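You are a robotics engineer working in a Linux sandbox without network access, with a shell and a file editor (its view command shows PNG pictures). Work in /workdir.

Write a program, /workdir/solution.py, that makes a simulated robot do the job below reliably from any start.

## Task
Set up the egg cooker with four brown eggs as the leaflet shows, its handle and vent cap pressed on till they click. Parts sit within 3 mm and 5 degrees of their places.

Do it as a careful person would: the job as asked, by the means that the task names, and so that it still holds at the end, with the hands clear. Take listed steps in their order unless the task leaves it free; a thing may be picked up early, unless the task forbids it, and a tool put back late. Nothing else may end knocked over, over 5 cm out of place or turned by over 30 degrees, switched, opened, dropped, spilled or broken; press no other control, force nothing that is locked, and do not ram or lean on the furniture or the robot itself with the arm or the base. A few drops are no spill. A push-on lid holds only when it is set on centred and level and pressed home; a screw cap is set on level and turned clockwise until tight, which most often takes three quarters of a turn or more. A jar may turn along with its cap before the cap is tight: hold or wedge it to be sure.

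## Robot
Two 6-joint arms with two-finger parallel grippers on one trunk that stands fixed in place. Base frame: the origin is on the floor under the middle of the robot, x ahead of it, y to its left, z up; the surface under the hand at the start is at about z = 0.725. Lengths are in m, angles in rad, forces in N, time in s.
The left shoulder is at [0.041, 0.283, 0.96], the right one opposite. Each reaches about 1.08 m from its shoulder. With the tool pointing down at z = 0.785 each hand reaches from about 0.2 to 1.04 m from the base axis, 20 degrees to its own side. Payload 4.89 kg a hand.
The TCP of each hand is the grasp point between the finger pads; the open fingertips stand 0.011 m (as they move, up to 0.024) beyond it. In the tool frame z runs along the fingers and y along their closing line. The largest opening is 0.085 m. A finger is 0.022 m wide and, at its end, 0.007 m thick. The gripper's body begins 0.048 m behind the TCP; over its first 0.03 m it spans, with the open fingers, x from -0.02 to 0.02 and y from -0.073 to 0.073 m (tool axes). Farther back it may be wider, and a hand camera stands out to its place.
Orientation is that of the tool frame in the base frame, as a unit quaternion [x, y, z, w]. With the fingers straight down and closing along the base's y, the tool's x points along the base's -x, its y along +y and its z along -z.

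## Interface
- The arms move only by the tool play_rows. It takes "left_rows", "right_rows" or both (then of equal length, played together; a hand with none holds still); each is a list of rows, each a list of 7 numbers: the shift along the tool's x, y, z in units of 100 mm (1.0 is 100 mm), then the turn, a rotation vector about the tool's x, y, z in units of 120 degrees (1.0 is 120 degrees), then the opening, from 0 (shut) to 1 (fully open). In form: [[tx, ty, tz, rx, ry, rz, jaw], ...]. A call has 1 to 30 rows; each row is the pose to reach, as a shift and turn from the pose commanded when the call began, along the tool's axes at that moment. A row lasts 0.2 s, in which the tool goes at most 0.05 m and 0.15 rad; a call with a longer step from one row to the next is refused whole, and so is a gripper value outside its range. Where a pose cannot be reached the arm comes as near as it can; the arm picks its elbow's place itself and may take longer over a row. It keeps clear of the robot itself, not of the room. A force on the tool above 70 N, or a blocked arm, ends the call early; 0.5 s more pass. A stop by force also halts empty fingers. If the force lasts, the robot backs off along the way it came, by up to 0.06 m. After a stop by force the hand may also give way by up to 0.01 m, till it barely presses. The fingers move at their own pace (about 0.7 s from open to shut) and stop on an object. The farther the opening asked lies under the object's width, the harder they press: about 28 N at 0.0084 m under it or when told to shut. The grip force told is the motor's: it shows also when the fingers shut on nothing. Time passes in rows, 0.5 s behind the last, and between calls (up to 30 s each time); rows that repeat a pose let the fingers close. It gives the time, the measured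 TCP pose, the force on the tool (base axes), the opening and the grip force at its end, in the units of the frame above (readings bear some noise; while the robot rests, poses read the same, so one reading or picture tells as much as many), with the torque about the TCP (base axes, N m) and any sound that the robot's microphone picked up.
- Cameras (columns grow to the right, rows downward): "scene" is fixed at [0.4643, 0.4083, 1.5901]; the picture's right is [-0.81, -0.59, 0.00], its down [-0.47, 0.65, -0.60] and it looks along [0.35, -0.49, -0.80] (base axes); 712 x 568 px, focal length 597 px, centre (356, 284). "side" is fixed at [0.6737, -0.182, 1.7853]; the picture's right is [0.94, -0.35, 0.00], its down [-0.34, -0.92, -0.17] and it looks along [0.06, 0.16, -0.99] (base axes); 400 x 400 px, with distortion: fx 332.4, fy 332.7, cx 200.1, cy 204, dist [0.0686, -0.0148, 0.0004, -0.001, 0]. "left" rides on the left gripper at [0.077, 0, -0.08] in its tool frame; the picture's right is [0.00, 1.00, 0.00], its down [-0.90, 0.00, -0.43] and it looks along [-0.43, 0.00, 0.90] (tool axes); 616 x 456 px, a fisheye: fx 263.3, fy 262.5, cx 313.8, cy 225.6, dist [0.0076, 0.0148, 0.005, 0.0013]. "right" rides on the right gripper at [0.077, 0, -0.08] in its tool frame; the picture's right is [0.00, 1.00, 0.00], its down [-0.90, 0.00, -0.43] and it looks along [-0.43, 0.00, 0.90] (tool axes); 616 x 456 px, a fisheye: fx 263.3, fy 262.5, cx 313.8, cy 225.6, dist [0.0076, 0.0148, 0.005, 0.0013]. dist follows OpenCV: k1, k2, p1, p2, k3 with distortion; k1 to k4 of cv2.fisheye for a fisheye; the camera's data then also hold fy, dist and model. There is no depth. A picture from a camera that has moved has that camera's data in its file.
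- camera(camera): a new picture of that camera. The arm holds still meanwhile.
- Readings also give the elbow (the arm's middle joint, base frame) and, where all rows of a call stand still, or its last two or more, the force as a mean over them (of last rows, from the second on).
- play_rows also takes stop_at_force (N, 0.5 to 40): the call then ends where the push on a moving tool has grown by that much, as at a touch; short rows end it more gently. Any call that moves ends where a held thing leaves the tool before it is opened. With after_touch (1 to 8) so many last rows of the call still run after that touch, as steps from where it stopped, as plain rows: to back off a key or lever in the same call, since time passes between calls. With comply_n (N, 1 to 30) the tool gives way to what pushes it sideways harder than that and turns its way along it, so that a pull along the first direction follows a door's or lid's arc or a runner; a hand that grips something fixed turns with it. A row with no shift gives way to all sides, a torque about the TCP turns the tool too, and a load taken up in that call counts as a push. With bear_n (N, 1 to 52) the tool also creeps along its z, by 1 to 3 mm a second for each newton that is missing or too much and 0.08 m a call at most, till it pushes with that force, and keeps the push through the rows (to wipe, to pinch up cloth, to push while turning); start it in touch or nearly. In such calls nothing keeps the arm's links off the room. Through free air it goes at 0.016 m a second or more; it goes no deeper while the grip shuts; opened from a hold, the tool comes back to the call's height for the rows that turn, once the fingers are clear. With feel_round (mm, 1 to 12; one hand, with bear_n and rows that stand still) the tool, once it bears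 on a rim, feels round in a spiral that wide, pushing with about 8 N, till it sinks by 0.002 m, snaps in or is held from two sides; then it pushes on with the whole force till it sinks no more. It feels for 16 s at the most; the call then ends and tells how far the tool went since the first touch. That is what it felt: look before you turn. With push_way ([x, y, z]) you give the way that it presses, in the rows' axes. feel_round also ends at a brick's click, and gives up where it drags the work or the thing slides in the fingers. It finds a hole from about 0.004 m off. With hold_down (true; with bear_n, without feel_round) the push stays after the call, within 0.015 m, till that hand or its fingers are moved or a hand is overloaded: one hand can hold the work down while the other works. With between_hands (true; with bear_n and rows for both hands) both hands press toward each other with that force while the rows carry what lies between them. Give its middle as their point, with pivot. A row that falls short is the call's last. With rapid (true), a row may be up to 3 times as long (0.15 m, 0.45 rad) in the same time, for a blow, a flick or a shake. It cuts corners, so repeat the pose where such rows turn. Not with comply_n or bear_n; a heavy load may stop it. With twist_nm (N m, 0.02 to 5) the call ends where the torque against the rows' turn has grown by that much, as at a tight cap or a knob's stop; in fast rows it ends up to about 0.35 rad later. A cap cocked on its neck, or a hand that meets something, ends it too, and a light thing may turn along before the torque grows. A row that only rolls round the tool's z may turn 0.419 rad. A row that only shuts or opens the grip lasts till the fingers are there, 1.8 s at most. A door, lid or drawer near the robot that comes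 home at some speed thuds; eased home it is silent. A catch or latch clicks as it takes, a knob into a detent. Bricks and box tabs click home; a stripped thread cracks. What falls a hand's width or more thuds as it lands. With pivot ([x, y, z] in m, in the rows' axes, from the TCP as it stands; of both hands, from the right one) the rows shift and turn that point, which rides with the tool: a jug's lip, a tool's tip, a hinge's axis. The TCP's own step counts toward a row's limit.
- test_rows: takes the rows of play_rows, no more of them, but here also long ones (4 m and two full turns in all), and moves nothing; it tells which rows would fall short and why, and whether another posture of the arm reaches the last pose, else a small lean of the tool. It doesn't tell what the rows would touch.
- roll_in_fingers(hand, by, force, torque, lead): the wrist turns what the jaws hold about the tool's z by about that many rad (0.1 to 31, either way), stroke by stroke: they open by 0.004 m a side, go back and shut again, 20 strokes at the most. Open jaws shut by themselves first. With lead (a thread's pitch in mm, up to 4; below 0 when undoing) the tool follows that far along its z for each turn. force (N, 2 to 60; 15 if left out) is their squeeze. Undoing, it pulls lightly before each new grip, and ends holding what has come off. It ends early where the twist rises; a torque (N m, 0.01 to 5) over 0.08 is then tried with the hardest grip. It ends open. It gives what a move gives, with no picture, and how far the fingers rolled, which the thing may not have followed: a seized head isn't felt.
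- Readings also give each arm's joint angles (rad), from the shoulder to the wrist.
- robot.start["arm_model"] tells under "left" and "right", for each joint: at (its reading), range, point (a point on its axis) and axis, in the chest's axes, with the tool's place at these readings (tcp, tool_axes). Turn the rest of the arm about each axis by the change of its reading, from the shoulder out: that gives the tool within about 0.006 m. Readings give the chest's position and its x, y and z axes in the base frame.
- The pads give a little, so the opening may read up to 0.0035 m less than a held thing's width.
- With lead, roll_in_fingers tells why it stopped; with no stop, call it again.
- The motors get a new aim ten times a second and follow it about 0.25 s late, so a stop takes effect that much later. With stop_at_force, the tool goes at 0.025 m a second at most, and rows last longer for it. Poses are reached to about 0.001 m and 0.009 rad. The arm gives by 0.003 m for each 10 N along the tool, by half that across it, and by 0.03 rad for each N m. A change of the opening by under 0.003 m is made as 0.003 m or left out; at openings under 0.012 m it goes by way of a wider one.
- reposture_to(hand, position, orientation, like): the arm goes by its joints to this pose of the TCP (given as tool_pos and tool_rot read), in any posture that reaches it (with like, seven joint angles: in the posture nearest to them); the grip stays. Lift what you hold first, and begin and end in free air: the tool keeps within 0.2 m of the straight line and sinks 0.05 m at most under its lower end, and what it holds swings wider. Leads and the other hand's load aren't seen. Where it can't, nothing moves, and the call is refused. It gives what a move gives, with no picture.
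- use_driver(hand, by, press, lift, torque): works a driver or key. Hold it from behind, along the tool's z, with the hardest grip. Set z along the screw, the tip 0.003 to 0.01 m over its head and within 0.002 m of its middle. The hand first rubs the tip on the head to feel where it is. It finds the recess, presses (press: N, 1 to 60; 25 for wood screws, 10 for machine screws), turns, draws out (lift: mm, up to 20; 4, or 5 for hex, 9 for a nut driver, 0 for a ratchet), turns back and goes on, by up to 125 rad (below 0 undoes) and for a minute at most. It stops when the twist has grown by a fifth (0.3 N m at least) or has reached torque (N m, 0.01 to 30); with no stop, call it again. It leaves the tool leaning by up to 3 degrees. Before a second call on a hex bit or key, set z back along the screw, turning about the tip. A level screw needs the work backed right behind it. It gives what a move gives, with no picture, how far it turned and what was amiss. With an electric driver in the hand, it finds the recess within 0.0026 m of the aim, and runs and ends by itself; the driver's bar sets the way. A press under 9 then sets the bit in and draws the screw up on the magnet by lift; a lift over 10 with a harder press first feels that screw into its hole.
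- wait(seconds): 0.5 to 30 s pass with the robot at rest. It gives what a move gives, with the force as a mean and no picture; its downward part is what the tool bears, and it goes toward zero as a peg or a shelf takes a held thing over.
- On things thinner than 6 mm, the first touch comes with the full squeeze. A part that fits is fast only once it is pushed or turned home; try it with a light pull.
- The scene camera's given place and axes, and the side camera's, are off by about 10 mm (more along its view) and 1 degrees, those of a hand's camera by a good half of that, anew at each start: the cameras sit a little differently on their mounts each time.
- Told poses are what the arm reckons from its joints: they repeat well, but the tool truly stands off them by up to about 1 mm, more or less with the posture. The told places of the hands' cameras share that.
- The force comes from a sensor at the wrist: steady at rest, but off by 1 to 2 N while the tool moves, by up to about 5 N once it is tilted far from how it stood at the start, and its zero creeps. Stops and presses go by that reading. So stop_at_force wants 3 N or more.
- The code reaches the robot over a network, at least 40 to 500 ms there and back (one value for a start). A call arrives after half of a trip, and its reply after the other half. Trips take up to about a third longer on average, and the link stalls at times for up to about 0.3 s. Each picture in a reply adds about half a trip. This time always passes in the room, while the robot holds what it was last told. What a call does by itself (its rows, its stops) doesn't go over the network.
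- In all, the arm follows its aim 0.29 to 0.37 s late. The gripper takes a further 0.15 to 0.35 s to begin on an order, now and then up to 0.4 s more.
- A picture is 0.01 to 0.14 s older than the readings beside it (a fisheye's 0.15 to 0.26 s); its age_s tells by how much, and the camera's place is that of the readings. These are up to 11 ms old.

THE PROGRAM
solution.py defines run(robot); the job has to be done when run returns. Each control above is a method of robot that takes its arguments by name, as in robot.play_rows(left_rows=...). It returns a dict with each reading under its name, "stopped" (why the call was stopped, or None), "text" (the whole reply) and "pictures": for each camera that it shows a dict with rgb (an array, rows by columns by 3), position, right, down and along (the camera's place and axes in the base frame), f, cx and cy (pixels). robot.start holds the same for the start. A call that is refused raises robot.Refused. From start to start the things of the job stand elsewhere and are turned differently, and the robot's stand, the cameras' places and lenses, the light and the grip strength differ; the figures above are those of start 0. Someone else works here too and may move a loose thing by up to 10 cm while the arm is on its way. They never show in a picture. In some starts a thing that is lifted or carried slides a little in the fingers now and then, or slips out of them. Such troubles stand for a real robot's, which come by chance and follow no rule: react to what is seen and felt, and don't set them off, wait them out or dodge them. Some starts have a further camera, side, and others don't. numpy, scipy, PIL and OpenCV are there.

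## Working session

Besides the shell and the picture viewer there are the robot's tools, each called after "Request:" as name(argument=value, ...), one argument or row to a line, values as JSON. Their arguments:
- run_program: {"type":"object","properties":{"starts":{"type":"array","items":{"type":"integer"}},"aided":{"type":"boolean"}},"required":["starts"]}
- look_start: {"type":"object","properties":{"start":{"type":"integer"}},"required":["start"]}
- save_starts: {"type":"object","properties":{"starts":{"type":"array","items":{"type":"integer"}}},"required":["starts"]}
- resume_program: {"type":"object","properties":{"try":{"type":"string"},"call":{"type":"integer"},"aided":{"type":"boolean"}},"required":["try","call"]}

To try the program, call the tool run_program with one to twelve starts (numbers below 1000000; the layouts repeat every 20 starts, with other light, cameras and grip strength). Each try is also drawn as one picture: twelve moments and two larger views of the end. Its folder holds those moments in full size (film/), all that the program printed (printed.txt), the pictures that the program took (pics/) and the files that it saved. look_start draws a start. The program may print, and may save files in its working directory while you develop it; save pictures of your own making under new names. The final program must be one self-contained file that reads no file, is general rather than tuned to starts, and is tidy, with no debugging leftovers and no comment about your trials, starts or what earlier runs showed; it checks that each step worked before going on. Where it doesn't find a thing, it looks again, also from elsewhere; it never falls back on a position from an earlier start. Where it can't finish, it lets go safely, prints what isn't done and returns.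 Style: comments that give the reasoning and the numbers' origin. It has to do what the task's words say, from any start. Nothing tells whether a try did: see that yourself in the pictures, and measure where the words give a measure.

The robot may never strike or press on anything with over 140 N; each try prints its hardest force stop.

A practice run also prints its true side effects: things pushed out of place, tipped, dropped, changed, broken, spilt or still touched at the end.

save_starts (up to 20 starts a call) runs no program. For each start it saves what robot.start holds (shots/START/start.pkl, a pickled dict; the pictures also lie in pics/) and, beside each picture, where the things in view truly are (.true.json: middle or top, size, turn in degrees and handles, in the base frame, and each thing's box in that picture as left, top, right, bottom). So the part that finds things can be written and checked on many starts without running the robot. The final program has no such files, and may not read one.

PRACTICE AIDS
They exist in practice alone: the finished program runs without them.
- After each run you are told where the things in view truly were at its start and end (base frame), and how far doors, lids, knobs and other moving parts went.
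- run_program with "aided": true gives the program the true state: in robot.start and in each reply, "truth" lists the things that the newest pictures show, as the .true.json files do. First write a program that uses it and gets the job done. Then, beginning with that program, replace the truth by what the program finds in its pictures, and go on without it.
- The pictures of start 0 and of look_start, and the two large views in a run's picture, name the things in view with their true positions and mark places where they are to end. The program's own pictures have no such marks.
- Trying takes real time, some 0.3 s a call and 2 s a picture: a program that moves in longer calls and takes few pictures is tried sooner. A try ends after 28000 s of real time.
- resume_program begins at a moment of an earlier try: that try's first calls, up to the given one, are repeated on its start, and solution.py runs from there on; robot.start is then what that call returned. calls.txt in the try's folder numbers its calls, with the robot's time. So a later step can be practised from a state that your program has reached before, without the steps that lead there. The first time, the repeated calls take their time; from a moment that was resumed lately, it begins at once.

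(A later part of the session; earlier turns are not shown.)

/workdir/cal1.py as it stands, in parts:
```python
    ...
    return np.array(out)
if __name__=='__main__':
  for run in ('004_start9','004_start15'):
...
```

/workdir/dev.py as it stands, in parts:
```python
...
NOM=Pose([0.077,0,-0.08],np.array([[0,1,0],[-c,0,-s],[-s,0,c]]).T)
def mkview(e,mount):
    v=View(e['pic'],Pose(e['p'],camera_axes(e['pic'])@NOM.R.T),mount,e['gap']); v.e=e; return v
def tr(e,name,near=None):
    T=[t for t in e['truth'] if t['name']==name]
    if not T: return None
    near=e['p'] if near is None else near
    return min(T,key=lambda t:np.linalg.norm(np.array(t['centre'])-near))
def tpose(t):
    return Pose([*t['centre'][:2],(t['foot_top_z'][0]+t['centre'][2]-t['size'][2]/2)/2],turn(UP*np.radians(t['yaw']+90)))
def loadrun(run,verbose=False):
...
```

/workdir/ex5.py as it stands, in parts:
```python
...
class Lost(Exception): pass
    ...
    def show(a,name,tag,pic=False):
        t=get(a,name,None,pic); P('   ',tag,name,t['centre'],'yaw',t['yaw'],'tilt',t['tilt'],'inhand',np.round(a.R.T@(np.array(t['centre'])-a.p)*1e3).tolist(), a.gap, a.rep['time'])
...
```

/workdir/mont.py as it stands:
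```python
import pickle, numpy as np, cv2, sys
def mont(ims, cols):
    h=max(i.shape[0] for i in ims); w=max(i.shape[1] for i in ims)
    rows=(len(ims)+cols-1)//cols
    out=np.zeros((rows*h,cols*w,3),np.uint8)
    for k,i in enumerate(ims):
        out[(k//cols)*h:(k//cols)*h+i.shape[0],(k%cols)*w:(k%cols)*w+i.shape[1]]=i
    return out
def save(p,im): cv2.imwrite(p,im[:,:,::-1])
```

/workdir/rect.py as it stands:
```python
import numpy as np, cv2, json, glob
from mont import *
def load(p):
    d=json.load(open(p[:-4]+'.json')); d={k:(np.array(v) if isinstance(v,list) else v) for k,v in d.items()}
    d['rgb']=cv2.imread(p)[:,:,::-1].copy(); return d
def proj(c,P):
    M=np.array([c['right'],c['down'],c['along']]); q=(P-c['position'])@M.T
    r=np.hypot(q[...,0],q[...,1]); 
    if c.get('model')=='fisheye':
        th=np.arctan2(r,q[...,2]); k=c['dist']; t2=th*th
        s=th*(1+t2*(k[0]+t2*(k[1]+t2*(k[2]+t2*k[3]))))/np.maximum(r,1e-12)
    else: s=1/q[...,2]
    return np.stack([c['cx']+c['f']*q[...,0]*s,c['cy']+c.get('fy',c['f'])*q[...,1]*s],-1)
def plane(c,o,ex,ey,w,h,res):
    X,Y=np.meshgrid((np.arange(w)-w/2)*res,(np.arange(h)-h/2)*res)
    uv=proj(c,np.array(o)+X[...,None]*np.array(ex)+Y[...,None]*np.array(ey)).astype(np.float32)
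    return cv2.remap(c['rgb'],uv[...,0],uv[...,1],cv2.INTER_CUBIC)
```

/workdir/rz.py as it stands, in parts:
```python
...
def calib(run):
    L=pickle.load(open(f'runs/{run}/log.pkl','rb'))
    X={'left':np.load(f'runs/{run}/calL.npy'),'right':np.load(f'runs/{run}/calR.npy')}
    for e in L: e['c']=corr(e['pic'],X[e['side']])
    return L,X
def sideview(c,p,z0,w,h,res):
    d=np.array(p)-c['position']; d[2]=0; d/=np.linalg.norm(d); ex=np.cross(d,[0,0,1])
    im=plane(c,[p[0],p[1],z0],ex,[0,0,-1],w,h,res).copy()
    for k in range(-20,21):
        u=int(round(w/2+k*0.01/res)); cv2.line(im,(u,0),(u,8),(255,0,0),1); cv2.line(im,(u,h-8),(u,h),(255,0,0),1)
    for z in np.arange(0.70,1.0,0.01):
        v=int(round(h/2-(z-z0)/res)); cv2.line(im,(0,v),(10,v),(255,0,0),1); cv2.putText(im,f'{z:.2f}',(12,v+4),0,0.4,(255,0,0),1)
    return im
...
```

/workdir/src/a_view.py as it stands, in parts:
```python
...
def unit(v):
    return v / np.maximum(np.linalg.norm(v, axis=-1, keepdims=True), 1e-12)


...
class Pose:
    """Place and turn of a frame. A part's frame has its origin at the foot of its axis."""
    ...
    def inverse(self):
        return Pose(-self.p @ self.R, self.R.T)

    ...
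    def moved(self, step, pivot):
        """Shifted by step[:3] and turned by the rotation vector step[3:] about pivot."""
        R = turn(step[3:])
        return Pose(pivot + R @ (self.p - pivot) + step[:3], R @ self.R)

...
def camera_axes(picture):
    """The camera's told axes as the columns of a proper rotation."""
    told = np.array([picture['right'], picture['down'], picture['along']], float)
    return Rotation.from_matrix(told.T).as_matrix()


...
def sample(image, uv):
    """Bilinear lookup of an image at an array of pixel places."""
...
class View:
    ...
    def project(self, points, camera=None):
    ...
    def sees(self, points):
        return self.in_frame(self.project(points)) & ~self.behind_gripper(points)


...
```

```bash
cd /workdir && cat > t1.py <<'E'
from dev import *
import rz
ims=[]
for run in ('004_start9','004_start15'):
    L,X=rz.calib(run)
    print([(i,e['tag'],e['side'],np.round(e['p'],2).tolist()) for i,e in enumerate(L)] if run.endswith('9') else '')
E
python3 t1.py
```

```text
[(0, 'egg rack', 'left', [0.84, 0.18, 0.86]), (1, 'egg rack', 'left', [0.87, 0.18, 0.82]), (2, 'egg rack', 'left', [0.84, 0.18, 0.83]), (3, 'egg rack', 'left', [0.84, 0.18, 0.83]), (4, 'egg rack', 'left', [0.84, 0.18, 0.84]), (5, 'egg rack', 'left', [0.84, 0.18, 0.83]), (6, 'egg rack', 'left', [0.84, 0.18, 0.83]), (7, 'egg rack', 'left', [0.84, 0.24, 0.84]), (8, 'egg rack', 'left', [0.84, 0.12, 0.84]), (9, 'egg rack', 'left', [0.84, 0.18, 0.92]), (10, 'egg rack', 'left', [0.84, 0.18, 0.79]), (11, 'egg rack', 'left', [0.84, 0.18, 0.78]), (12, 'brown egg', 'left', [0.64, 0.21, 0.87]), (13, 'brown egg', 'left', [0.64, 0.21, 0.83]), (14, 'brown egg', 'left', [0.61, 0.21, 0.84]), (15, 'brown egg', 'left', [0.58, 0.21, 0.82]), (16, 'brown egg', 'left', [0.64,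 0.21, 0.83]), (17, 'brown egg', 'left', [0.64, 0.21, 0.82]), (18, 'egg cooker base', 'right', [0.81, -0.05, 0.87]), (19, 'egg cooker base', 'right', [0.78, -0.05, 0.82]), (20, 'egg cooker base', 'right', [0.78, -0.05, 0.85]), (21, 'egg cooker base', 'right', [0.78, -0.05, 0.85]), (22, 'egg cooker base', 'right', [0.78, -0.05, 0.85]), (23, 'egg cooker base', 'right', [0.73, -0.05, 0.85]), (24, 'egg cooker base', 'right', [0.66, -0.05, 0.82]), (25, 'egg cooker base', 'right', [0.66, -0.05, 0.81]), (26, 'egg cooker base', 'right', [0.64, -0.05, 0.81]), (27, 'egg cooker base', 'right', [0.66, -0.12, 0.81]), (28, 'dome lid', 'right', [0.87, -0.33, 0.9]), (29, 'dome lid', 'right', [0.88, -0.33, 0.86]), (30, 'dome lid', 'right', [0.87, -0.33, 0.86]), (31, 'dome lid', 'right', [0.87, -0.33, 0.86]), (32, 'dome lid', 'right', [0.88, -0.33, 0.87]), (33, 'dome lid', 'right', [0.86, -0.33, 0.88]), (34, 'dome lid', 'right', [0.75, -0.33, 0.84]), (35, 'dome lid', 'right', [0.91, -0.33, 0.87]), (36, 'rack handle', 'right', [0.72, -0.26, 0.86]), (37, 'rack handle', 'right', [0.72, -0.26, 0.82]), (38, 'rack handle', 'right', [0.72, -0.26, 0.82]), (39, 'rack handle', 'right', [0.72, -0.26, 0.82]), (40, 'rack handle', 'right', [0.7, -0.26, 0.82]), (41, 'rack handle', 'right', [0.68, -0.26, 0.82]), (42, 'rack handle', 'right', [0.68, -0.26, 0.81]), (43, 'steam vent cap', 'right', [0.72, -0.37, 0.82]), (44, 'steam vent cap', 'right', [0.72, -0.37, 0.78]), (45, 'steam vent cap', 'right', [0.72, -0.37, 0.78]), (46, 'steam vent cap', 'right', [0.72, -0.37, 0.78]), (47, 'steam vent cap', 'right', [0.7, -0.37, 0.79]), (48, 'steam vent cap', 'right', [0.69, -0.37, 0.81]), (49, 'steam vent cap', 'right', [0.68, -0.37, 0.77])]
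```

```bash
cd /workdir && cat > src/b_shape.py <<'E'


# ---------------------------------------------------------------- outlines of round parts

# Weights on the step of log(R, G, B) from just outside an outline to just inside it.
LIGHTER, DARKER = np.full(3, 1 / 3), np.full(3, -1 / 3)
GREENER, BROWNER = np.array([-1.6, 2.0, -0.4]), np.array([1.5, -1.0, -0.5])


class Piece:
    """A convex piece of a round part, from its profile: (radius, height) in mm. One pair makes a circle."""

    def __init__(self, profile, tint=None, weight=1.0):
        self.profile = np.array(profile, float) * MM
        self.tint, self.weight = tint, weight
        angles = np.arange(96) * 2 * np.pi / 96
        self.surface = np.concatenate([np.c_[r * np.cos(angles), r * np.sin(angles), np.full(96, z)]
                                       for r, z in self.profile])

    def outline(self, eye, spacing):
        """Points, `spacing` rad apart as seen from eye, on the piece's outline, and its direction there."""
        ahead = unit(self.surface.mean(0) - eye)
        across = unit(np.cross(ahead, np.eye(3)[np.argmin(np.abs(ahead))]))
        q = (self.surface - eye) @ np.array([across, np.cross(ahead, across), ahead]).T
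        flat = (q[:, :2] / np.maximum(q[:, 2:], 1e-3)).astype(np.float32)
        hull = cv2.convexHull(flat, returnPoints=False)[:, 0]
        ring = self.surface[np.r_[hull, hull[0]]]
        length = np.r_[0, np.cumsum(np.linalg.norm(np.diff(unit(ring - eye), axis=0), axis=1))]
        count = int(np.clip(length[-1] / spacing, 12, 240))

        def along(offset):
            s = (np.arange(count) + offset) % count * length[-1] / count
            return np.stack([np.interp(s, length, ring[:, k]) for k in range(3)], -1)

        points = along(0)
        ray, chord = unit(points - eye), unit(along(0.3) - eye) - unit(along(-0.3) - eye)
        return points, unit(np.cross(chord, ray))


class Shape:
    """A round part: the pieces whose outlines show, and the solid (radius, height in mm) that hides things."""

    def __init__(self, name, pieces, solid, faint):
        self.name, self.pieces = name, pieces
        self.faint = faint  # a step in log colour that counts as half an edge
        solid = np.array(solid, float) * MM
        self.height, self.radius = solid[:, 1].max(), solid[:, 0].max()
        self.levels = np.linspace(solid[0, 1], self.height, 1 + int(self.height / MM))
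        self.radii = np.interp(self.levels, solid[:, 1], solid[:, 0])

    def hides(self, pose, eye, points, margin):
        """True where the line of sight passes through the part, taken as a stack of discs grown by margin."""
        to_part = pose.inverse()
        eye = to_part(eye)
        ray = to_part(points) - eye
        share = (self.levels - eye[2]) / np.where(np.abs(ray[:, 2:]) < 1e-9, 1e-9, ray[:, 2:])
        radius = np.hypot(eye[0] + share * ray[:, :1], eye[1] + share * ray[:, 1:2])
        return ((radius < self.radii + margin) & (share > 0) & (share < 0.99)).any(1)

    def outline(self, view, pose, spacing):
        """The outline that view would show: points, outward directions, and each point's piece."""
        eye = pose.inverse()(view.camera.p)
        parts = [piece.outline(eye, spacing / view.picture['f']) for piece in self.pieces]
        points = pose(np.concatenate([part[0] for part in parts]))
        outward = np.concatenate([part[1] for part in parts]) @ pose.R.T
        index = np.concatenate([np.full(len(part[0]), k) for k, part in enumerate(parts)])
        return points, outward, index

    def contrast(self, step, index):
        """How much a step in log colour (inside less outside; points first) looks like this part's edge."""
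        size = np.linalg.norm(step, axis=-1) / np.sqrt(3)
        for k, piece in enumerate(self.pieces):
            if piece.tint is not None:
                mine = index == k
                size[mine] = np.clip(step[mine] @ piece.tint, 0, None)
        return size


class Fit:
    """A part's pose; `support` is the share of its visible outline that lies on edges in the pictures."""

    def __init__(self, pose, support, seen):
        self.pose, self.support, self.seen = pose, support, seen


def edge_normals(view, points, outward):
    uv = view.project(points)
    along = view.project(points + 1e-4 * np.cross(outward, unit(points - view.camera.p))) - uv
    normal = unit(along[..., ::-1] * [1, -1])
    return uv, normal * np.sign(np.sum(normal * (view.project(points + 1e-4 * outward) - uv), -1, keepdims=True))


def find_edges(view, shape, pose, window, others):
    """For each visible point of the outline, the best edge across it within about `window` pixels."""
    points, outward, index = shape.outline(view, pose, 3)
    eye = view.camera.p
    keep = view.sees(points + 0.5 * MM * outward)
    if shape.opaque:
        keep &= ~shape.hides(pose, eye, points, -0.6 * MM)
    for other, other_pose in others:
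        keep &= ~other.hides(other_pose, eye, points, 1.5 * MM)
    points, outward, index, seen = points[keep], outward[keep], index[keep], keep.mean()
    if len(points) < 8:
        return None
    uv, normal = edge_normals(view, points, outward)
    offsets = np.arange(-np.ceil(2 * window) - 2, np.ceil(2 * window) + 2.1, 0.5)
    line = uv[:, None] + offsets[:, None] * normal[:, None]
    sideways = (normal[:, ::-1] * [1, -1])[:, None]
    colour = np.mean([np.exp(sample(view.log, line + k * sideways)) for k in (-1.5, 0, 1.5)], 0)
    offsets, inside, outside = offsets[2:-2], colour[:, :-4], colour[:, 4:]
    strength = shape.contrast(np.log(inside / outside), index)
    # An edge is placed where the colour itself changes fastest: its logarithm would lean to the dark side.
    slope = np.linalg.norm(inside - outside, axis=-1)
    crest = (slope[:, 1:-1] >= slope[:, :-2]) & (slope[:, 1:-1] > slope[:, 2:])
    merit = (strength / (strength + shape.faint))[:, 1:-1] * crest
    best = np.argmax(merit * np.exp(-0.5 * (offsets[1:-1] / window) ** 2), 1)
    rows = np.arange(len(best))
    a, b, c = (slope[rows, best + k] for k in range(3))
    miss = offsets[best + 1] + 0.25 * np.clip((c - a) / np.maximum(2 * b - a - c, 1e-6), -1, 1)
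    slopes = np.stack([np.sum((view.project(points + 1e-4 * e) - uv) * normal, -1) for e in np.eye(3)], -1) / 1e-4
    return points, slopes, miss, merit[rows, best], index, seen


def fit_outline(views, shape, guess, spread, pivot_height=0.0, others=(), axes=np.eye(3), windows=(5, 3, 2, 1.2, 1)):
    """Moves a part from guess till its outline lies on the pictures' edges.

    spread holds the prior's deviations: three shifts and three turns along `axes`, about the point at
    pivot_height. `others` are (shape, pose) pairs that may hide the part.
    """
    pivot, x = guess.at(pivot_height), np.zeros(6)
    basis = np.kron(np.eye(2), axes) * spread
    weights = np.array([piece.weight for piece in shape.pieces])
    for window in np.repeat(windows, 2):
        step = basis @ x
        found = [find_edges(view, shape, guess.moved(step, pivot), window, others) for view in views]
        found = [edges for edges in found if edges is not None]
        if not found:
            return Fit(guess, 0.0, 0.0)
        points, slopes, miss, merit, index = (np.concatenate([edges[k] for edges in found]) for k in range(5))
        J = np.c_[slopes, np.cross(points - pivot - step[:3], slopes)] @ basis
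        dx = np.zeros(6)
        for _ in range(5):
            # Neighbouring points err together, so each counts as if it were good to 1 px only.
            w = weights[index] * merit ** 2 / (1 + ((miss - J @ dx) / (0.5 * window)) ** 2) ** 2
            dx = np.linalg.solve(J.T @ (w[:, None] * J) + np.eye(6), J.T @ (w * miss) - x)
        x = x + dx
    on_edge = np.clip(2 * merit, 0, 1) * (np.abs(miss - J @ dx) < 1)
    return Fit(guess.moved(basis @ x, pivot), float(np.average(on_edge, weights=weights[index])),
               float(np.mean([edges[5] for edges in found])))
E
cat > shapes.py <<'E'
from dev import *
def mk(name,pieces,solid,faint,opaque=True):
    s=Shape(name,pieces,solid,faint); s.opaque=opaque; return s
def egg(x):
    t=np.linspace(0.04,np.pi-0.04,40); u=-np.cos(t)
    pr=np.c_[np.sin(t)*(x[0]-x[1]*u+x[3]*u*u),x[2]/2*(1+u)]
    return mk('egg',[Piece(pr,BROWNER)],pr,0.04)
egg.x=[21.4,2,57,0]
def base(x):
    wall=[(x[0],0),(x[1],20),(x[2],40),(x[3],58),(x[4],64)]
    return mk('base',[Piece(wall),Piece([(x[5],x[6])]),Piece([(x[7],64)])],wall,0.06,False)
base.x=[80,84,85.5,85.5,84.7,55.75,40,82]
def handle(x):
    knob=[(x[0],x[1]),(x[2],x[3]),(x[2],x[4]),(x[5],68)]; stem=[(x[6],12),(x[6],56)]; foot=[(x[7],10),(x[7],x[8]),(x[6],x[9])]
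    return mk('handle',[Piece(knob),Piece([(x[5],68)]),Piece(stem),Piece(foot)],[(x[6],0),(x[6],9.9)]+foot+knob,0.04)
handle.x=[4.6,50,9.5,56,66,7.7,4.5,7,12,17]
def cap(x):
    head=[(x[0],10),(x[0],x[1]),(x[2],24)]
    return mk('cap',[Piece(head,GREENER),Piece([(x[2],24)],None,0.5)],[(6,0),(6,9.9)]+head,0.05)
cap.x=[16,20.5,13.2]
def lid(x):
    zs=[0,12,25,38,50,62,72,81,88]; dome=list(zip(x[:9],zs)); neck=[(x[9],90.5),(x[9],x[10])]
    return mk('lid',[Piece(dome),Piece(neck),Piece([(x[11],x[12])])],dome+neck,0.02,False)
lid.x=[79,79,78,75,69,60,50,37,20,12.3,105.5,7.5,106]
NAMES={'egg':'brown egg','base':'egg cooker base','handle':'rack handle','cap':'steam vent cap','lid':'dome lid'}
def draw(v,shape,pose,size=None,sc=3,others=(),edges=True):
    pts,out,idx=shape.outline(v,pose,3); uv=v.project(pts)
    c=(uv.min(0)+uv.max(0))/2; h=size or (uv.max(0)-uv.min(0)).max()/2+12; sc=200/h
    M=np.array([[sc,0,200-sc*c[0]],[0,sc,200-sc*c[1]]]); im=cv2.warpAffine(v.picture['rgb'],M,(400,400),flags=cv2.INTER_CUBIC)
    f=find_edges(v,shape,pose,1,others)
    if f is not None and edges:
        for p,m,q in zip(v.project(f[0]),f[2],f[3]):
            cv2.circle(im,tuple(np.round((M@[*p,1])*8).astype(int)),8,(0,0,255) if abs(m)<1 and q>0.3 else (255,0,0),-1,cv2.LINE_AA,3)
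    return im
def old(run):
    import rz
    L,X=rz.calib(run); V=[]
    for e in L:
        v=mkview(e,NOM); v.camera=Pose(e['c']['position'],camera_axes(e['c'])); V.append(v)
    return V
E
cat > t1.py <<'E'
from shapes import *
V=old('004_start9'); ims=[]
for n,idx in (('egg',[13,15,16,17]),('base',[18,20,23,25]),('lid',[28,30,34,35]),('handle',[36,37,41,42]),('cap',[43,44,48,49])):
    f=globals()[n]; s=f(f.x); vs=[v for v in V if v.e['tag']==NAMES[n]]; t=tpose(tr(vs[0].e,NAMES[n]))
    r=fit_outline(vs,s,t,np.array([3e-3,3e-3,3e-4,1e-4,1e-4,1e-4])); print(n,(r.pose.p-t.p)*1e3,r.support,r.seen)
    ims+=[draw(V[i],s,r.pose) for i in idx]
save('v/show.png',mont(ims,4))
E
python3 t1.py
```

```text
egg [1.78 2.08 0.21] 0.4541297469478968 1.0
base [ 0.9   0.33 -0.49] 0.7903362095383673 0.8072816205404246
lid [0.4  0.5  0.24] 0.5470224620182704 0.9738095238095238
handle [ 0.8   0.63 -0.21] 0.8012048569414557 0.8229202902854269
cap [ 0.28  0.75 -0.04] 0.8611252497665527 1.0
```

View /workdir/v/show.png

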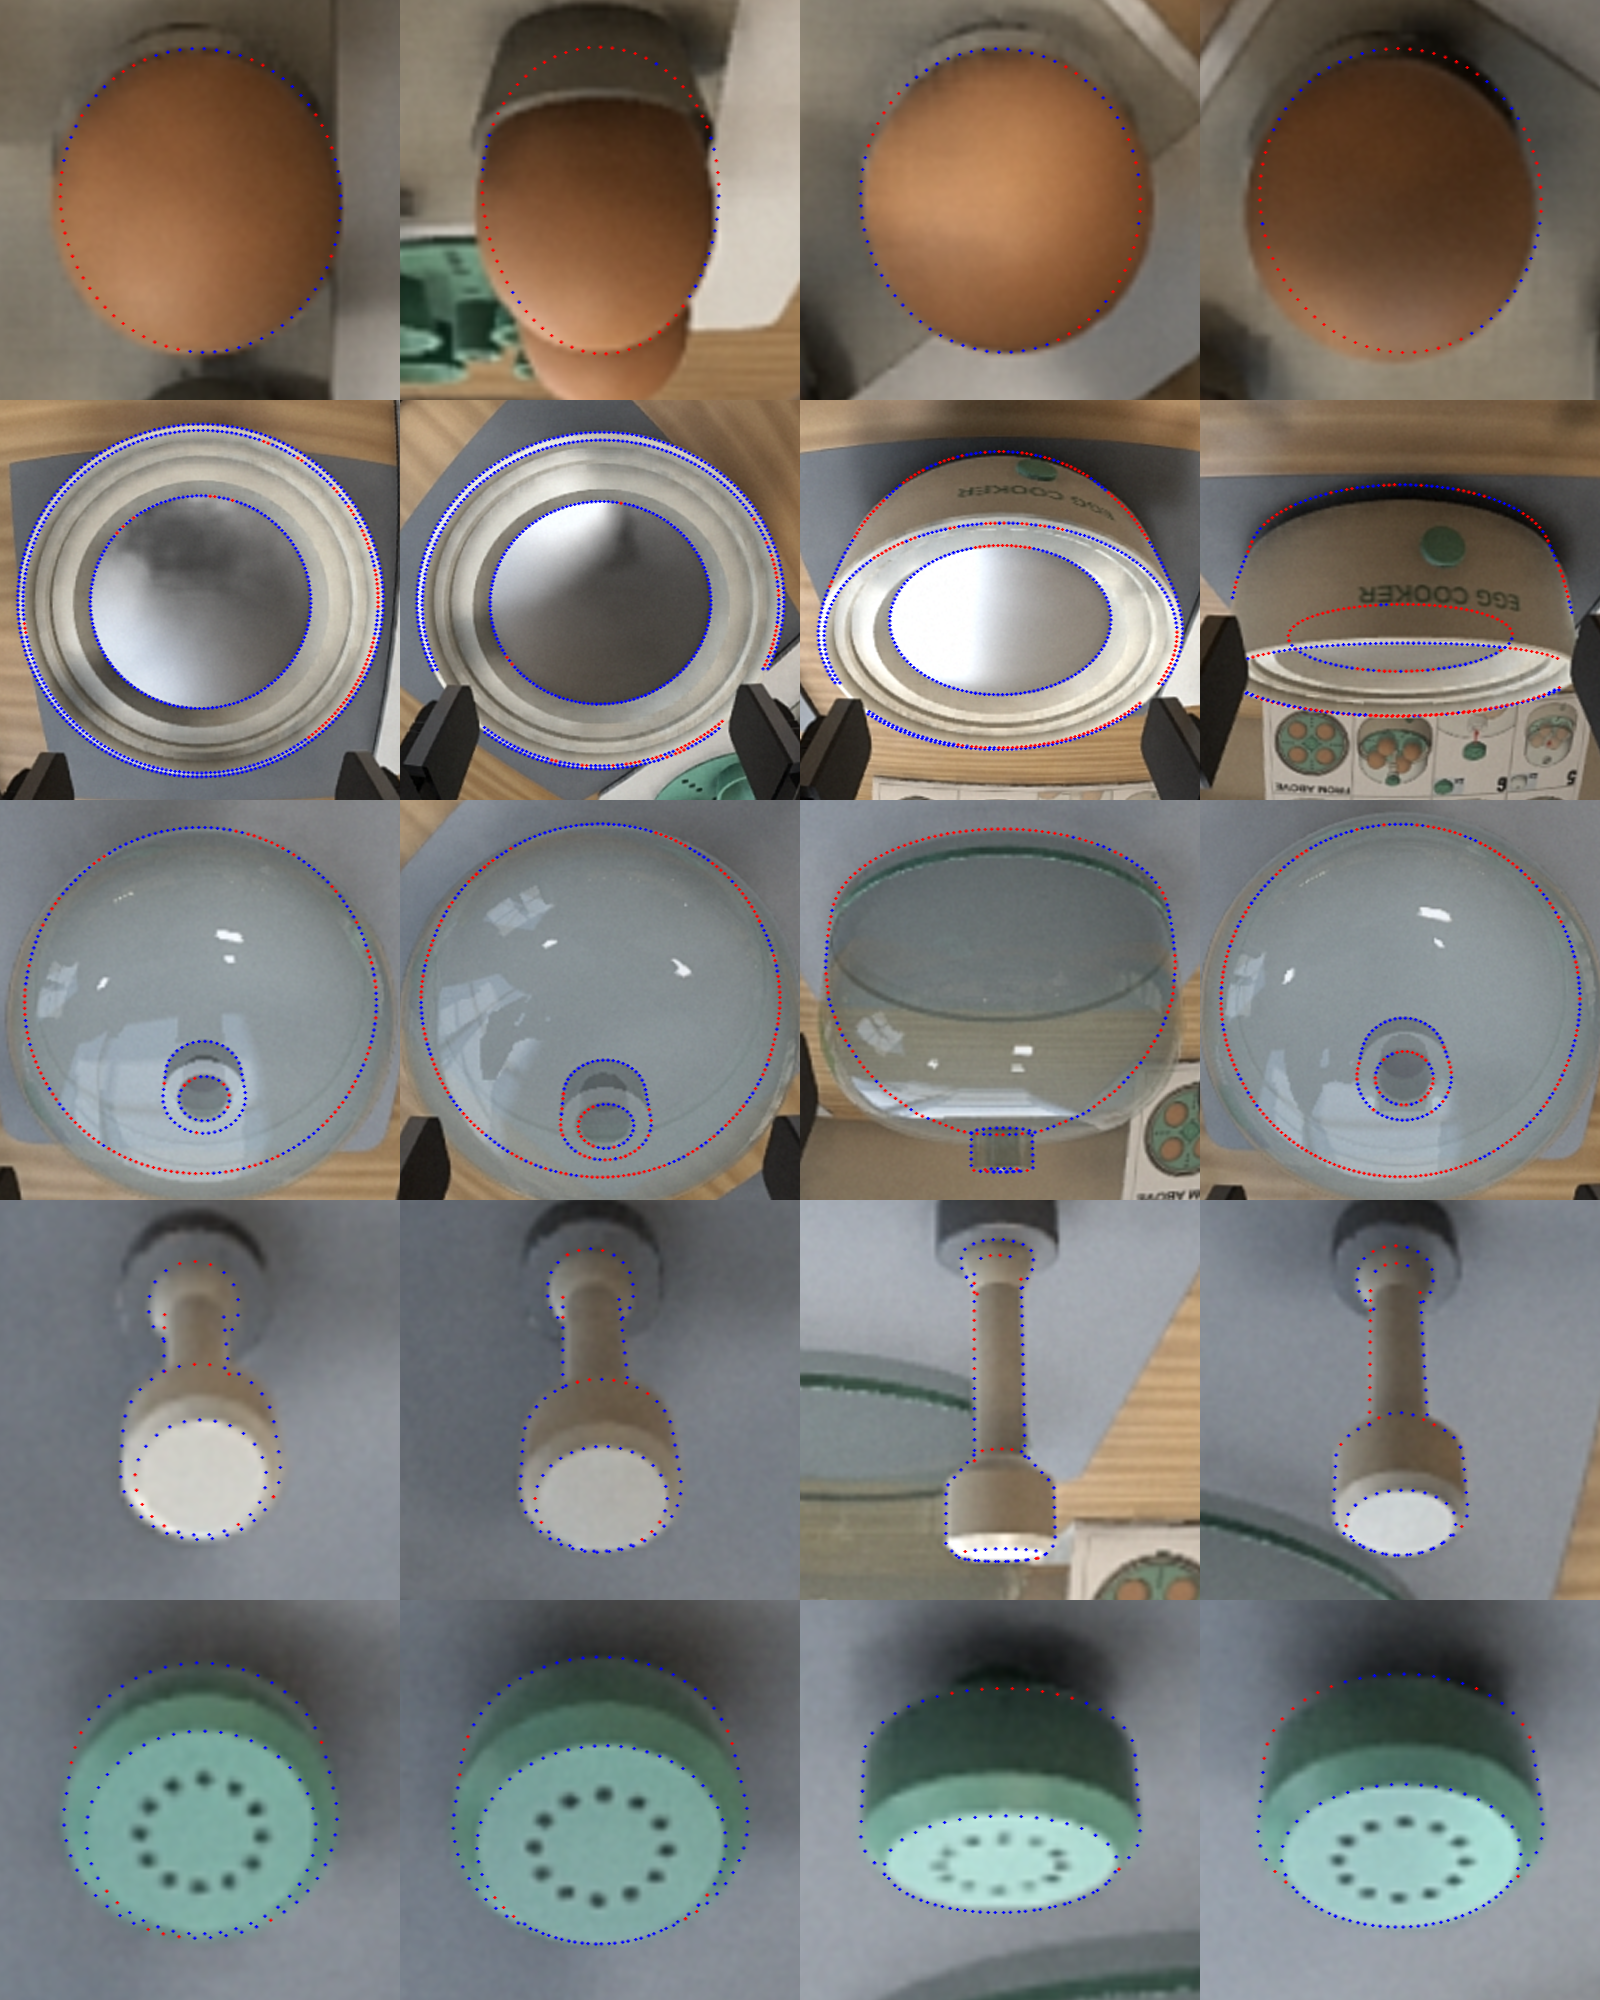

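```bash
cd /workdir && cat > ba.py <<'E'
from shapes import *
from scipy.spatial import cKDTree
def dist(v,shape,pose,uv,index):
    pts,out,idx=shape.outline(v,pose,1); q,n=edge_normals(v,pts,out); d=np.zeros(len(uv))
    for k in np.unique(index):
        m=index==k; j=np.nonzero(idx==k)[0]; j=j[cKDTree(q[j]).query(uv[m])[1]]; d[m]=((uv[m]-q[j])*n[j]).sum(1)
    return d
def ba(f,scenes,x0,sx,its=(3,2,1.5,1,1,1),verbose=True):
    """scenes: list of [views, pose, spread, others]"""
    x=np.array(x0,float); sx=np.array(sx,float)*np.ones(len(x)); free=np.nonzero(sx>0)[0]
    for w0 in its:
        s=f(x); S=[f(x+0.1*np.eye(len(x))[k]) for k in free]; H=np.diag(1/sx[free]**2); g=-(x-x0)[free]/sx[free]**2; sup=[]; allr=[]
        for sc in scenes:
            vs,p0,spread,others=sc[:4]
            r=fit_outline(vs,s,p0,spread,s.height/2,others,windows=(4,2,w0)); pose=r.pose; sup.append(r.support); A=[];B=[];R=[];W=[]
            if len(sc)>4: sc[4]=r
            for v in vs:
                e=find_edges(v,s,pose,w0,others)
                if e is None: continue
                pts,sl,miss,merit,index,_=e; uv=v.project(pts)
                d0=dist(v,s,pose,uv,index); A.append(np.array([(d0-dist(v,t,pose,uv,index))/0.1 for t in S]).T)
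                B.append(np.c_[sl,np.cross(pts-pose.at(s.height/2),sl)]*spread); R.append(miss); W.append(merit**2/(1+(miss/(0.5*w0))**2)**2)
            if not A: continue
            A,B,R,W=map(np.concatenate,(A,B,R,W)); A=np.clip(A,-4,4); allr.append(R)
            K=np.linalg.inv(B.T@(W[:,None]*B)+np.eye(6)); AB=A.T@(W[:,None]*B)
            H+=A.T@(W[:,None]*A)-AB@K@AB.T; g+=A.T@(W*R)
        x[free]+=1.3*np.linalg.solve(H,g)
        if verbose: print(np.round(x,2).tolist(),'sup',np.round(np.mean(sup),3),np.round(np.min(sup),2),'mad',np.round(np.median(np.abs(np.concatenate(allr))),3),flush=True)
    print('sd',np.sqrt(np.diag(np.linalg.inv(H))))
    return x
STAND=np.array([3e-3,3e-3,2e-4,1e-4,1e-4,1e-4])
E
cat > t2.py <<'E'
from ba import *
O=[old('004_start9'),old('004_start15')]
def scenes(n): 
    out=[]
    for V in O:
        vs=[v for v in V if v.e['tag']==NAMES[n]]; out.append([vs,tpose(tr(vs[0].e,NAMES[n])),STAND,()])
    return out
def lid(x):
    dome=[(x[0],0),(x[1],25),(x[2],50),(x[3],62),(x[4],72),(62,x[5]),(50,x[6]),(35,x[7]),(12,x[8])]; neck=[(x[9],90.5),(x[9],x[10])]
    return mk('lid',[Piece(dome),Piece(neck),Piece([(x[11],x[10])])],dome+neck,0.02,False)
x=ba(lid,scenes('lid'),[76,76,76,75,71,81,86,89,90.5,12.3,105.5,8],3,its=(5,4,3,2,2,1.5,1,1))
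ims=[]
for sc in scenes('lid'):
    s=lid(x); r=fit_outline(sc[0],s,sc[1],STAND); ims+=[draw(sc[0][i],s,r.pose) for i in (0,1,6,7)]
save('v/show.png',mont(ims,4))
E
time python3 t2.py
```

```text
[76.72, 75.87, 76.53, 75.21, 70.38, 80.48, 87.04, 89.84, 88.56, 12.4, 105.51, 7.8] sup 0.544 0.52 mad 0.912
[77.06, 76.04, 76.62, 75.29, 70.05, 80.23, 87.54, 90.69, 91.08, 12.49, 105.46, 7.9] sup 0.642 0.61 mad 0.695
[77.25, 75.99, 76.6, 75.31, 69.88, 80.07, 87.58, 90.83, 90.33, 12.52, 105.45, 8.0] sup 0.687 0.67 mad 0.591
[77.4, 76.0, 76.55, 75.32, 69.79, 79.96, 87.49, 90.76, 90.55, 12.55, 105.41, 8.05] sup 0.716 0.69 mad 0.563
[77.52, 76.0, 76.49, 75.36, 69.75, 79.91, 87.45, 90.74, 90.48, 12.56, 105.4, 8.06] sup 0.72 0.69 mad 0.559
[77.59, 76.0, 76.43, 75.4, 69.72, 79.87, 87.4, 90.69, 90.5, 12.57, 105.38, 8.07] sup 0.724 0.69 mad 0.557
[77.64, 76.0, 76.39, 75.42, 69.7, 79.82, 87.33, 90.63, 90.5, 12.58, 105.37, 8.09] sup 0.727 0.69 mad 0.562
[77.68, 76.0, 76.36, 75.46, 69.69, 79.79, 87.29, 90.61, 90.5, 12.58, 105.37, 8.09] sup 0.727 0.68 mad 0.565
sd [0.08 3.   0.08 0.07 0.1  0.13 0.13 0.29 3.   0.05 0.11 0.05]
real	0m15.819s
user	0m12.680s
sys	0m3.358s
```

View /workdir/v/show.png

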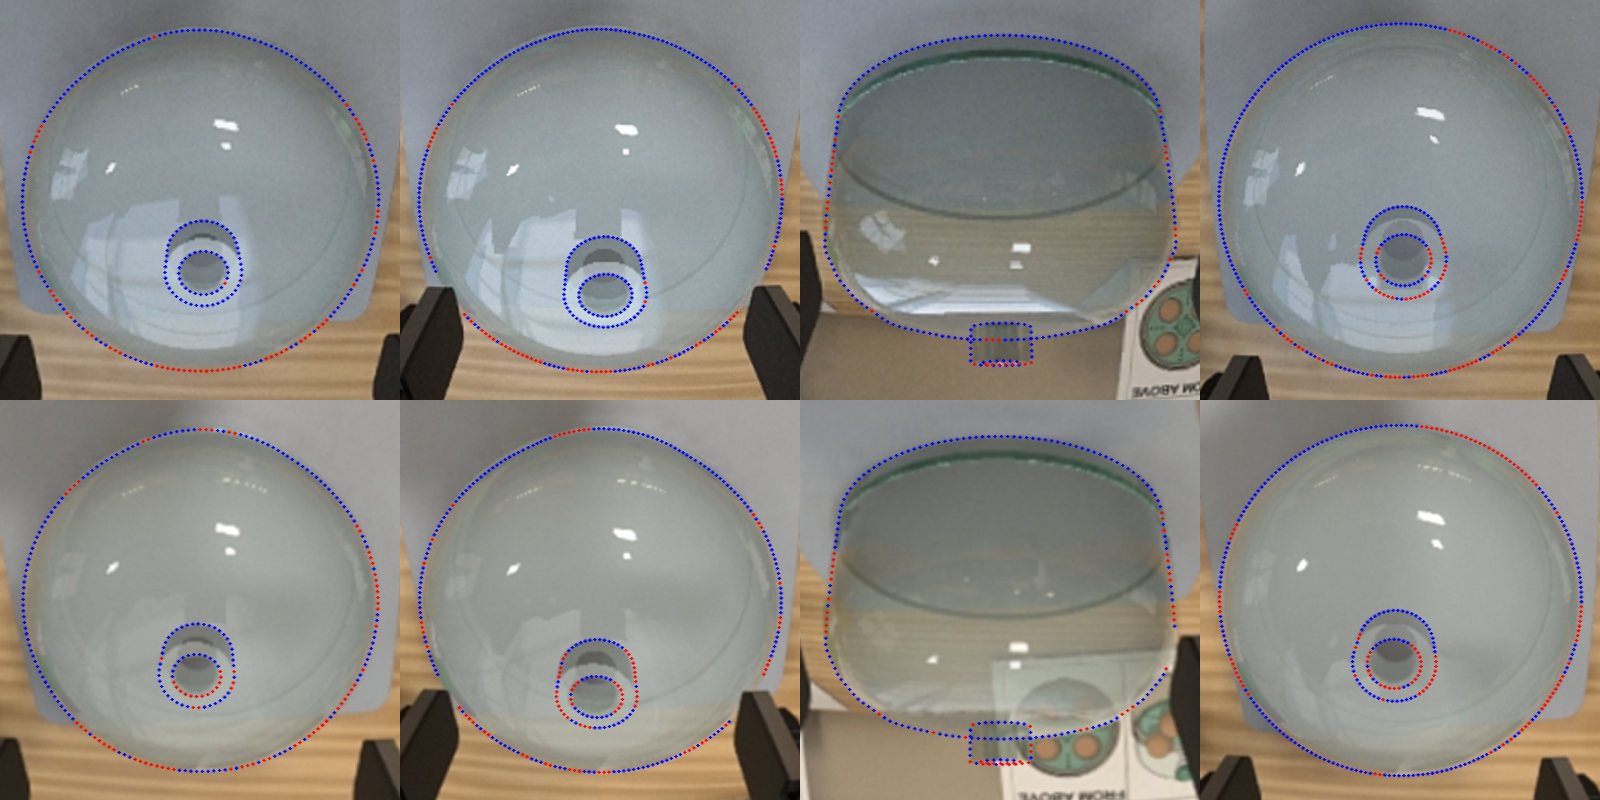

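```bash
cd /workdir && cat > t2.py <<'E'
from ba import *
O=[old('004_start9'),old('004_start15')]
def scenes(n,runs): 
    out=[]
    for V in O:
        vs=[v for v in V if v.e['tag']==NAMES[n]]; out.append([vs,tpose(tr(vs[0].e,NAMES[n])),STAND,()])
    for r in runs:
        V=loadrun(r)
        for i,v in enumerate(V):
            if n=='base':
                if i==1 and tr(V[1].e,NAMES[n])['centre']==tr(V[2].e,NAMES[n])['centre']: out.append([[V[1]],tpose(tr(v.e,NAMES[n])),STAND,()])
            elif v.e['tag']=='pre '+NAMES[n] and tr(v.e,NAMES[n],v.tool.p)['centre']==tr(V[i-1].e,NAMES[n],v.tool.p)['centre']:
                out.append([[V[i-1],v],tpose(tr(v.e,NAMES[n])),STAND,()])
    return out
def stats(s,SC):
    for k in range(len(s.pieces)):
        st=[]
        for sc in SC:
            r=fit_outline(sc[0],s,sc[1],sc[2],0,sc[3])
            for v in sc[0]:
                e=find_edges(v,s,r.pose,1,sc[3])
                if e is None: continue
                pts,out,idx=s.outline(v,r.pose,3); m=(idx==k)&(cKDTree(e[0]).query(pts)[0]<1e-6)
                if not m.any(): continue
                uv,n=edge_normals(v,pts[m],out[m]); st.append(sample(v.log,uv-n)-sample(v.log,uv+n))
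        st=np.concatenate(st)
        np.set_printoptions(precision=3)
        print(k,len(st),{nm:np.percentile(st@w,[10,30,50,70,90]) for nm,w in (('L',LIGHTER),('G',GREENER),('B',BROWNER),('W',np.array([.5,.5,-1])))},'abs',np.percentile(np.linalg.norm(st,axis=1)/3**.5,[10,30,50,70]))
def lid(x):
    dome=list(zip(x[:7],(0,45,52,58,64,70,75)))+list(zip((60,52,42,30,13),x[7:12])); neck=[(x[12],90.5),(x[12],x[13])]
    return mk('lid',[Piece(dome,GREENER),Piece(neck),Piece([(x[14],x[13])])],dome+neck,0.03,False)
def egg(x):
    t=np.linspace(0.04,np.pi-0.04,40); u=-np.cos(t)
    pr=np.c_[np.sin(t)*(x[0]-x[1]*u+x[3]*u*u+x[4]*u**3),x[2]/2*(1+u)]
    return mk('egg',[Piece(pr,BROWNER)],pr,0.04)
if __name__=='__main__':
  if 'lid' in sys.argv:
    SC=scenes('lid',RUNS[::2]); x=ba(lid,SC,[77.6,76.7,76.5,76.1,74.5,71.5,67.5,81.3,86.5,89.3,90.8,91,12.5,105.4,8],2,its=(3,2,2,1.5,1,1)); stats(lid(x),SC)
  if 'egg' in sys.argv:
    SC=scenes('egg',RUNS[::2])[::2]; x=ba(egg,SC,[21.5,0,57,0,0],2,its=(4,3,2,1.5,1,1)); stats(egg(x),SC)
E
(python3 t2.py lid > o1.txt &  python3 t2.py egg > o2.txt; wait); cat o1.txt o2.txt
```

```text
[78.0, 76.86, 76.79, 75.65, 74.05, 71.01, 67.22, 81.51, 86.55, 89.49, 90.8, 91.0, 12.48, 105.64, 8.04] sup 0.466 0.41 mad 1.008
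[78.09, 77.32, 76.61, 75.35, 73.79, 70.84, 67.07, 81.57, 86.51, 89.51, 90.8, 91.0, 12.5, 105.63, 8.07] sup 0.516 0.45 mad 0.83
[78.11, 77.47, 76.38, 75.28, 73.56, 70.72, 66.93, 81.6, 86.5, 89.53, 90.8, 91.0, 12.5, 105.64, 8.07] sup 0.531 0.48 mad 0.782
[78.09, 77.48, 76.29, 75.21, 73.43, 70.66, 66.83, 81.64, 86.49, 89.49, 90.8, 91.0, 12.51, 105.65, 8.08] sup 0.542 0.49 mad 0.744
[78.05, 77.46, 76.29, 75.19, 73.36, 70.63, 66.75, 81.65, 86.48, 89.4, 90.8, 91.0, 12.51, 105.66, 8.09] sup 0.549 0.49 mad 0.731
[78.02, 77.44, 76.28, 75.17, 73.31, 70.6, 66.63, 81.67, 86.47, 89.35, 90.8, 91.0, 12.51, 105.67, 8.1] sup 0.551 0.5 mad 0.719
sd [0.13 0.13 0.17 0.09 0.1  0.1  0.15 0.12 0.18 0.22 2.   2.   0.04 0.09 0.03]
0 6149 {'L': array([-0.097, -0.057, -0.031, -0.005,  0.046]), 'G': array([-0.02 ,  0.008,  0.029,  0.049,  0.073]), 'B': array([-0.128, -0.067, -0.023,  0.003,  0.044]), 'W': array([-0.102, -0.042, -0.004,  0.01 ,  0.045])} abs [0.024 0.041 0.056 0.075]
1 1682 {'L': array([-0.233, -0.142, -0.034,  0.02 ,  0.058]), 'G': array([-0.008,  0.003,  0.009,  0.016,  0.028]), 'B': array([-0.027, -0.013, -0.007, -0.   ,  0.014]), 'W': array([-0.016, -0.005, -0.   ,  0.004,  0.014])} abs [0.012 0.037 0.081 0.147]
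2 883 {'L': array([-0.239, -0.163, -0.129, -0.083, -0.026]), 'G': array([-0.018, -0.003,  0.006,  0.013,  0.026]), 'B': array([-0.017, -0.005,  0.002,  0.008,  0.022]), 'W': array([-0.007,  0.001,  0.006,  0.012,  0.022])} abs [0.036 0.087 0.131 0.165]
[21.39, -2.68, 57.18, -1.7, 0.83] sup 0.79 0.65 mad 0.595
[21.24, -2.55, 56.86, -1.27, 0.99] sup 0.91 0.8 mad 0.291
[21.22, -2.71, 57.0, -1.25, 0.61] sup 0.917 0.77 mad 0.219
[21.2, -2.74, 57.04, -1.23, 0.48] sup 0.916 0.78 mad 0.211
[21.19, -2.76, 57.08, -1.22, 0.4] sup 0.914 0.77 mad 0.209
[21.18, -2.76, 57.09, -1.21, 0.36] sup 0.914 0.78 mad 0.207
sd [0.04 0.13 0.21 0.22 0.52]
0 3615 {'L': array([-0.75 , -0.454, -0.202, -0.025,  0.179]), 'G': array([-0.209, -0.179, -0.158, -0.139, -0.103]), 'B': array([0.141, 0.2  , 0.237, 0.271, 0.324]), 'W': array([0.086, 0.131, 0.162, 0.192, 0.233])} abs [0.1   0.166 0.279 0.485]
```

```bash
cd /workdir && cat > t3.py <<'E'
from t2 import *
import rz
s=egg([21.18,-2.76,57.09,-1.21,0.36]); ims=[]
for V in O:
    vs=[v for v in V if v.e['tag']=='brown egg']; t=tpose(tr(vs[0].e,'brown egg')); r=fit_outline(vs,s,t,STAND)
    ims.append(draw(vs[3],s,r.pose)); ims.append(rz.sideview(vs[3].e['c'],r.pose.p,0.767,400,400,0.0002))
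V=loadrun('runs/009_start21')
for i in (21,25,29,33):
    v=V[i]; t=tpose(tr(v.e,'brown egg')); r=fit_outline([v],s,t,np.array([3e-3,3e-3,3e-3,1e-4,1e-4,1e-4])); print((r.pose.p-t.p)*1e3,r.support); ims.append(draw(v,s,r.pose))
im=cv2.imread('start0/pics/000_scene.png')[:,:,::-1]
P=pickle.load(open('shots/3/start.pkl','rb'))['pictures']['scene']['rgb']
v=V[27]
ims.append(cv2.resize(im[50:150,160:260],(400,400),interpolation=cv2.INTER_CUBIC))
ims.append(cv2.resize(V[21].picture['rgb'][200:456,300:556],(400,400),interpolation=cv2.INTER_CUBIC))
save('v/show.png',mont(ims,4))
E
python3 t3.py; ls v
```

```text
[ 0.63 -0.14 -0.22] 0.6575726536171822
[-0.67 -0.44 -0.2 ] 0.7983326520993481
[ 0.09 -0.92  0.67] 0.7702401577777029
[-0.07  0.38  0.04] 0.4384573794341744
a.png
scene0.png
scene12.png
scene18.png
scene6.png
show.png
show2.png
show3.png
```

View /workdir/v/show.png

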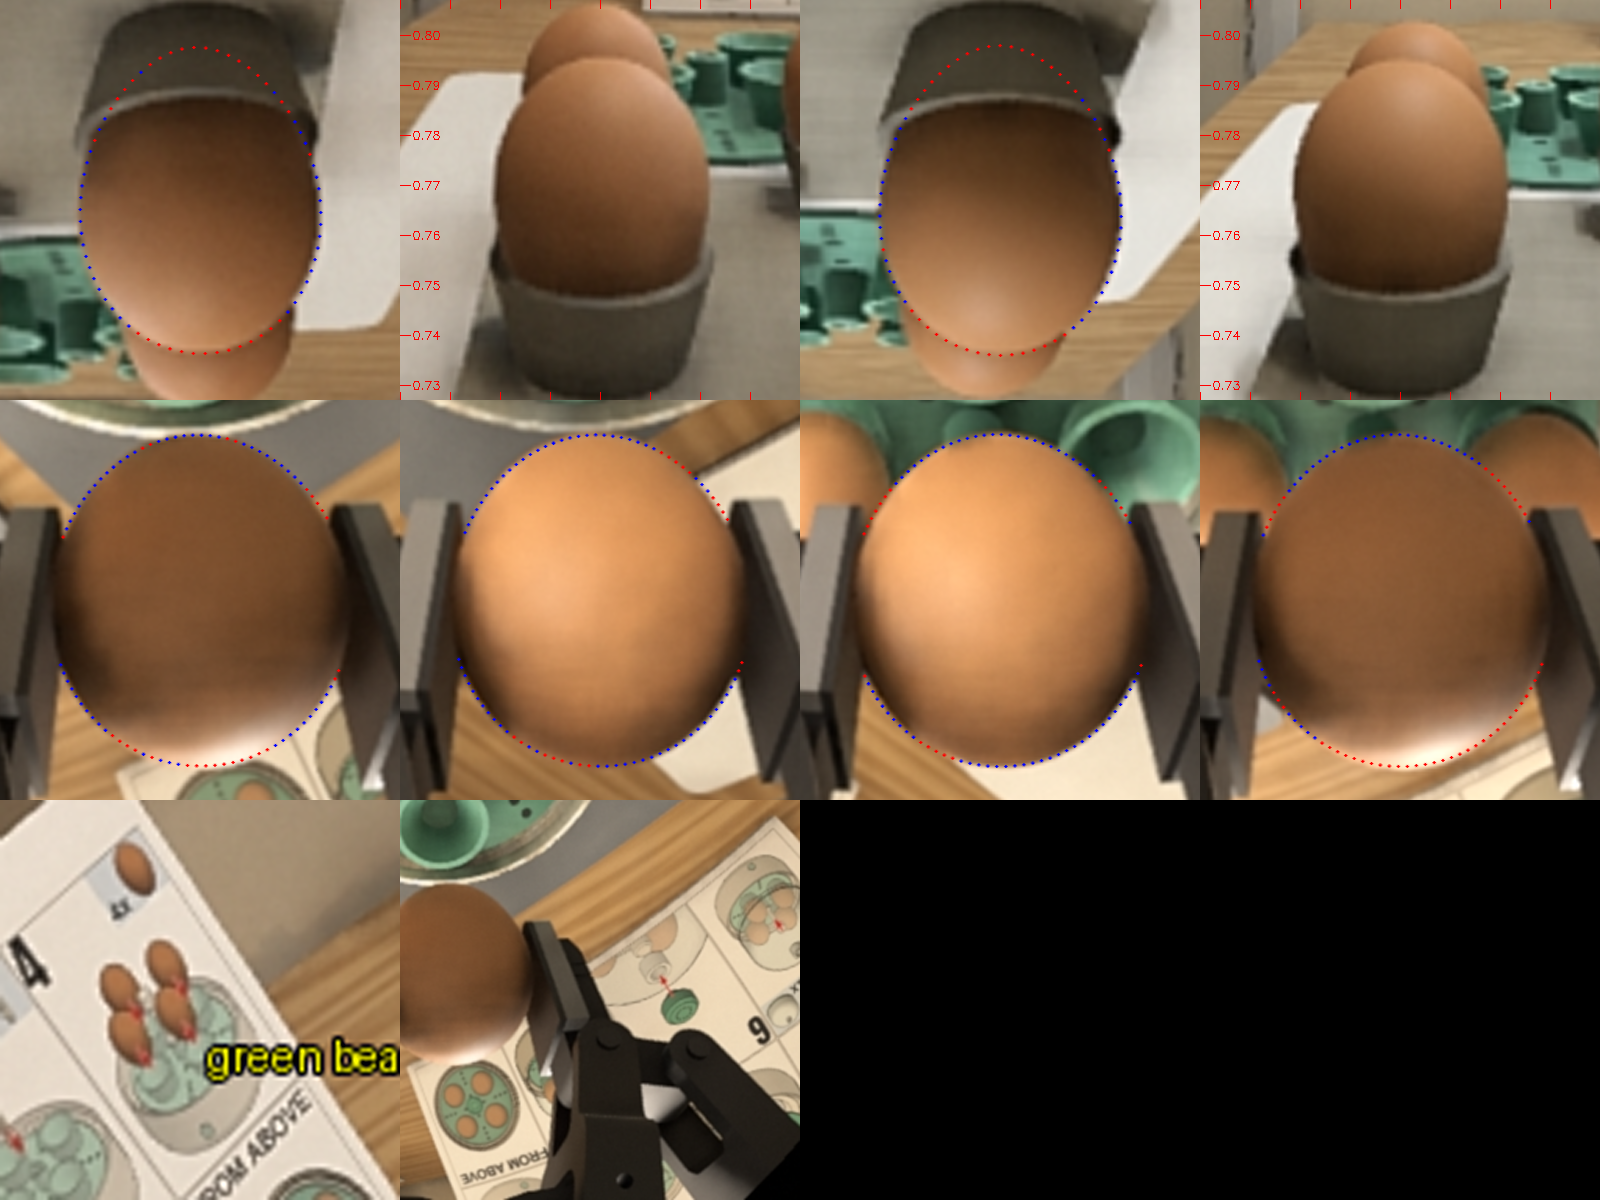

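```bash
cd /workdir && ls runs/002_start0/pics runs/003_start9/pics | head -60; grep -n "leaf" ex*.py | head; python3 - <<'E'
from rect import *
fs=sorted(glob.glob('runs/002_start0/pics/*.png'))[:24]
ims=[]
for f in fs:
    im=cv2.resize(cv2.imread(f)[:,:,::-1],(240,180)); cv2.putText(im,f[-14:],(2,14),0,0.45,(255,0,0),1); ims.append(im)
save('v/show.png',mont(ims,6))
E
```

```text
runs/002_start0/pics:
000_left.json
000_left.png
000_right.json
000_right.png
000_scene.json
000_scene.png
000_side.json
000_side.png
004_right.json
004_right.png
006_right.json
006_right.png
008_right.json
008_right.png
010_right.json
010_right.png
012_right.json
012_right.png
015_right.json
015_right.png
017_right.json
017_right.png
019_right.json
019_right.png
021_right.json
021_right.png
026_right.json
026_right.png
028_right.json
028_right.png
032_right.json
032_right.png
034_right.json
034_right.png
038_right.json
038_right.png
040_right.json
040_right.png
044_right.json
044_right.png
046_right.json
046_right.png
051_left.json
051_left.png
053_left.json
053_left.png
057_left.json
057_left.png
059_left.json
059_left.png
063_left.json
063_left.png
065_left.json
065_left.png

runs/003_start9/pics:
000_left.json
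000_left.png
000_right.json
```

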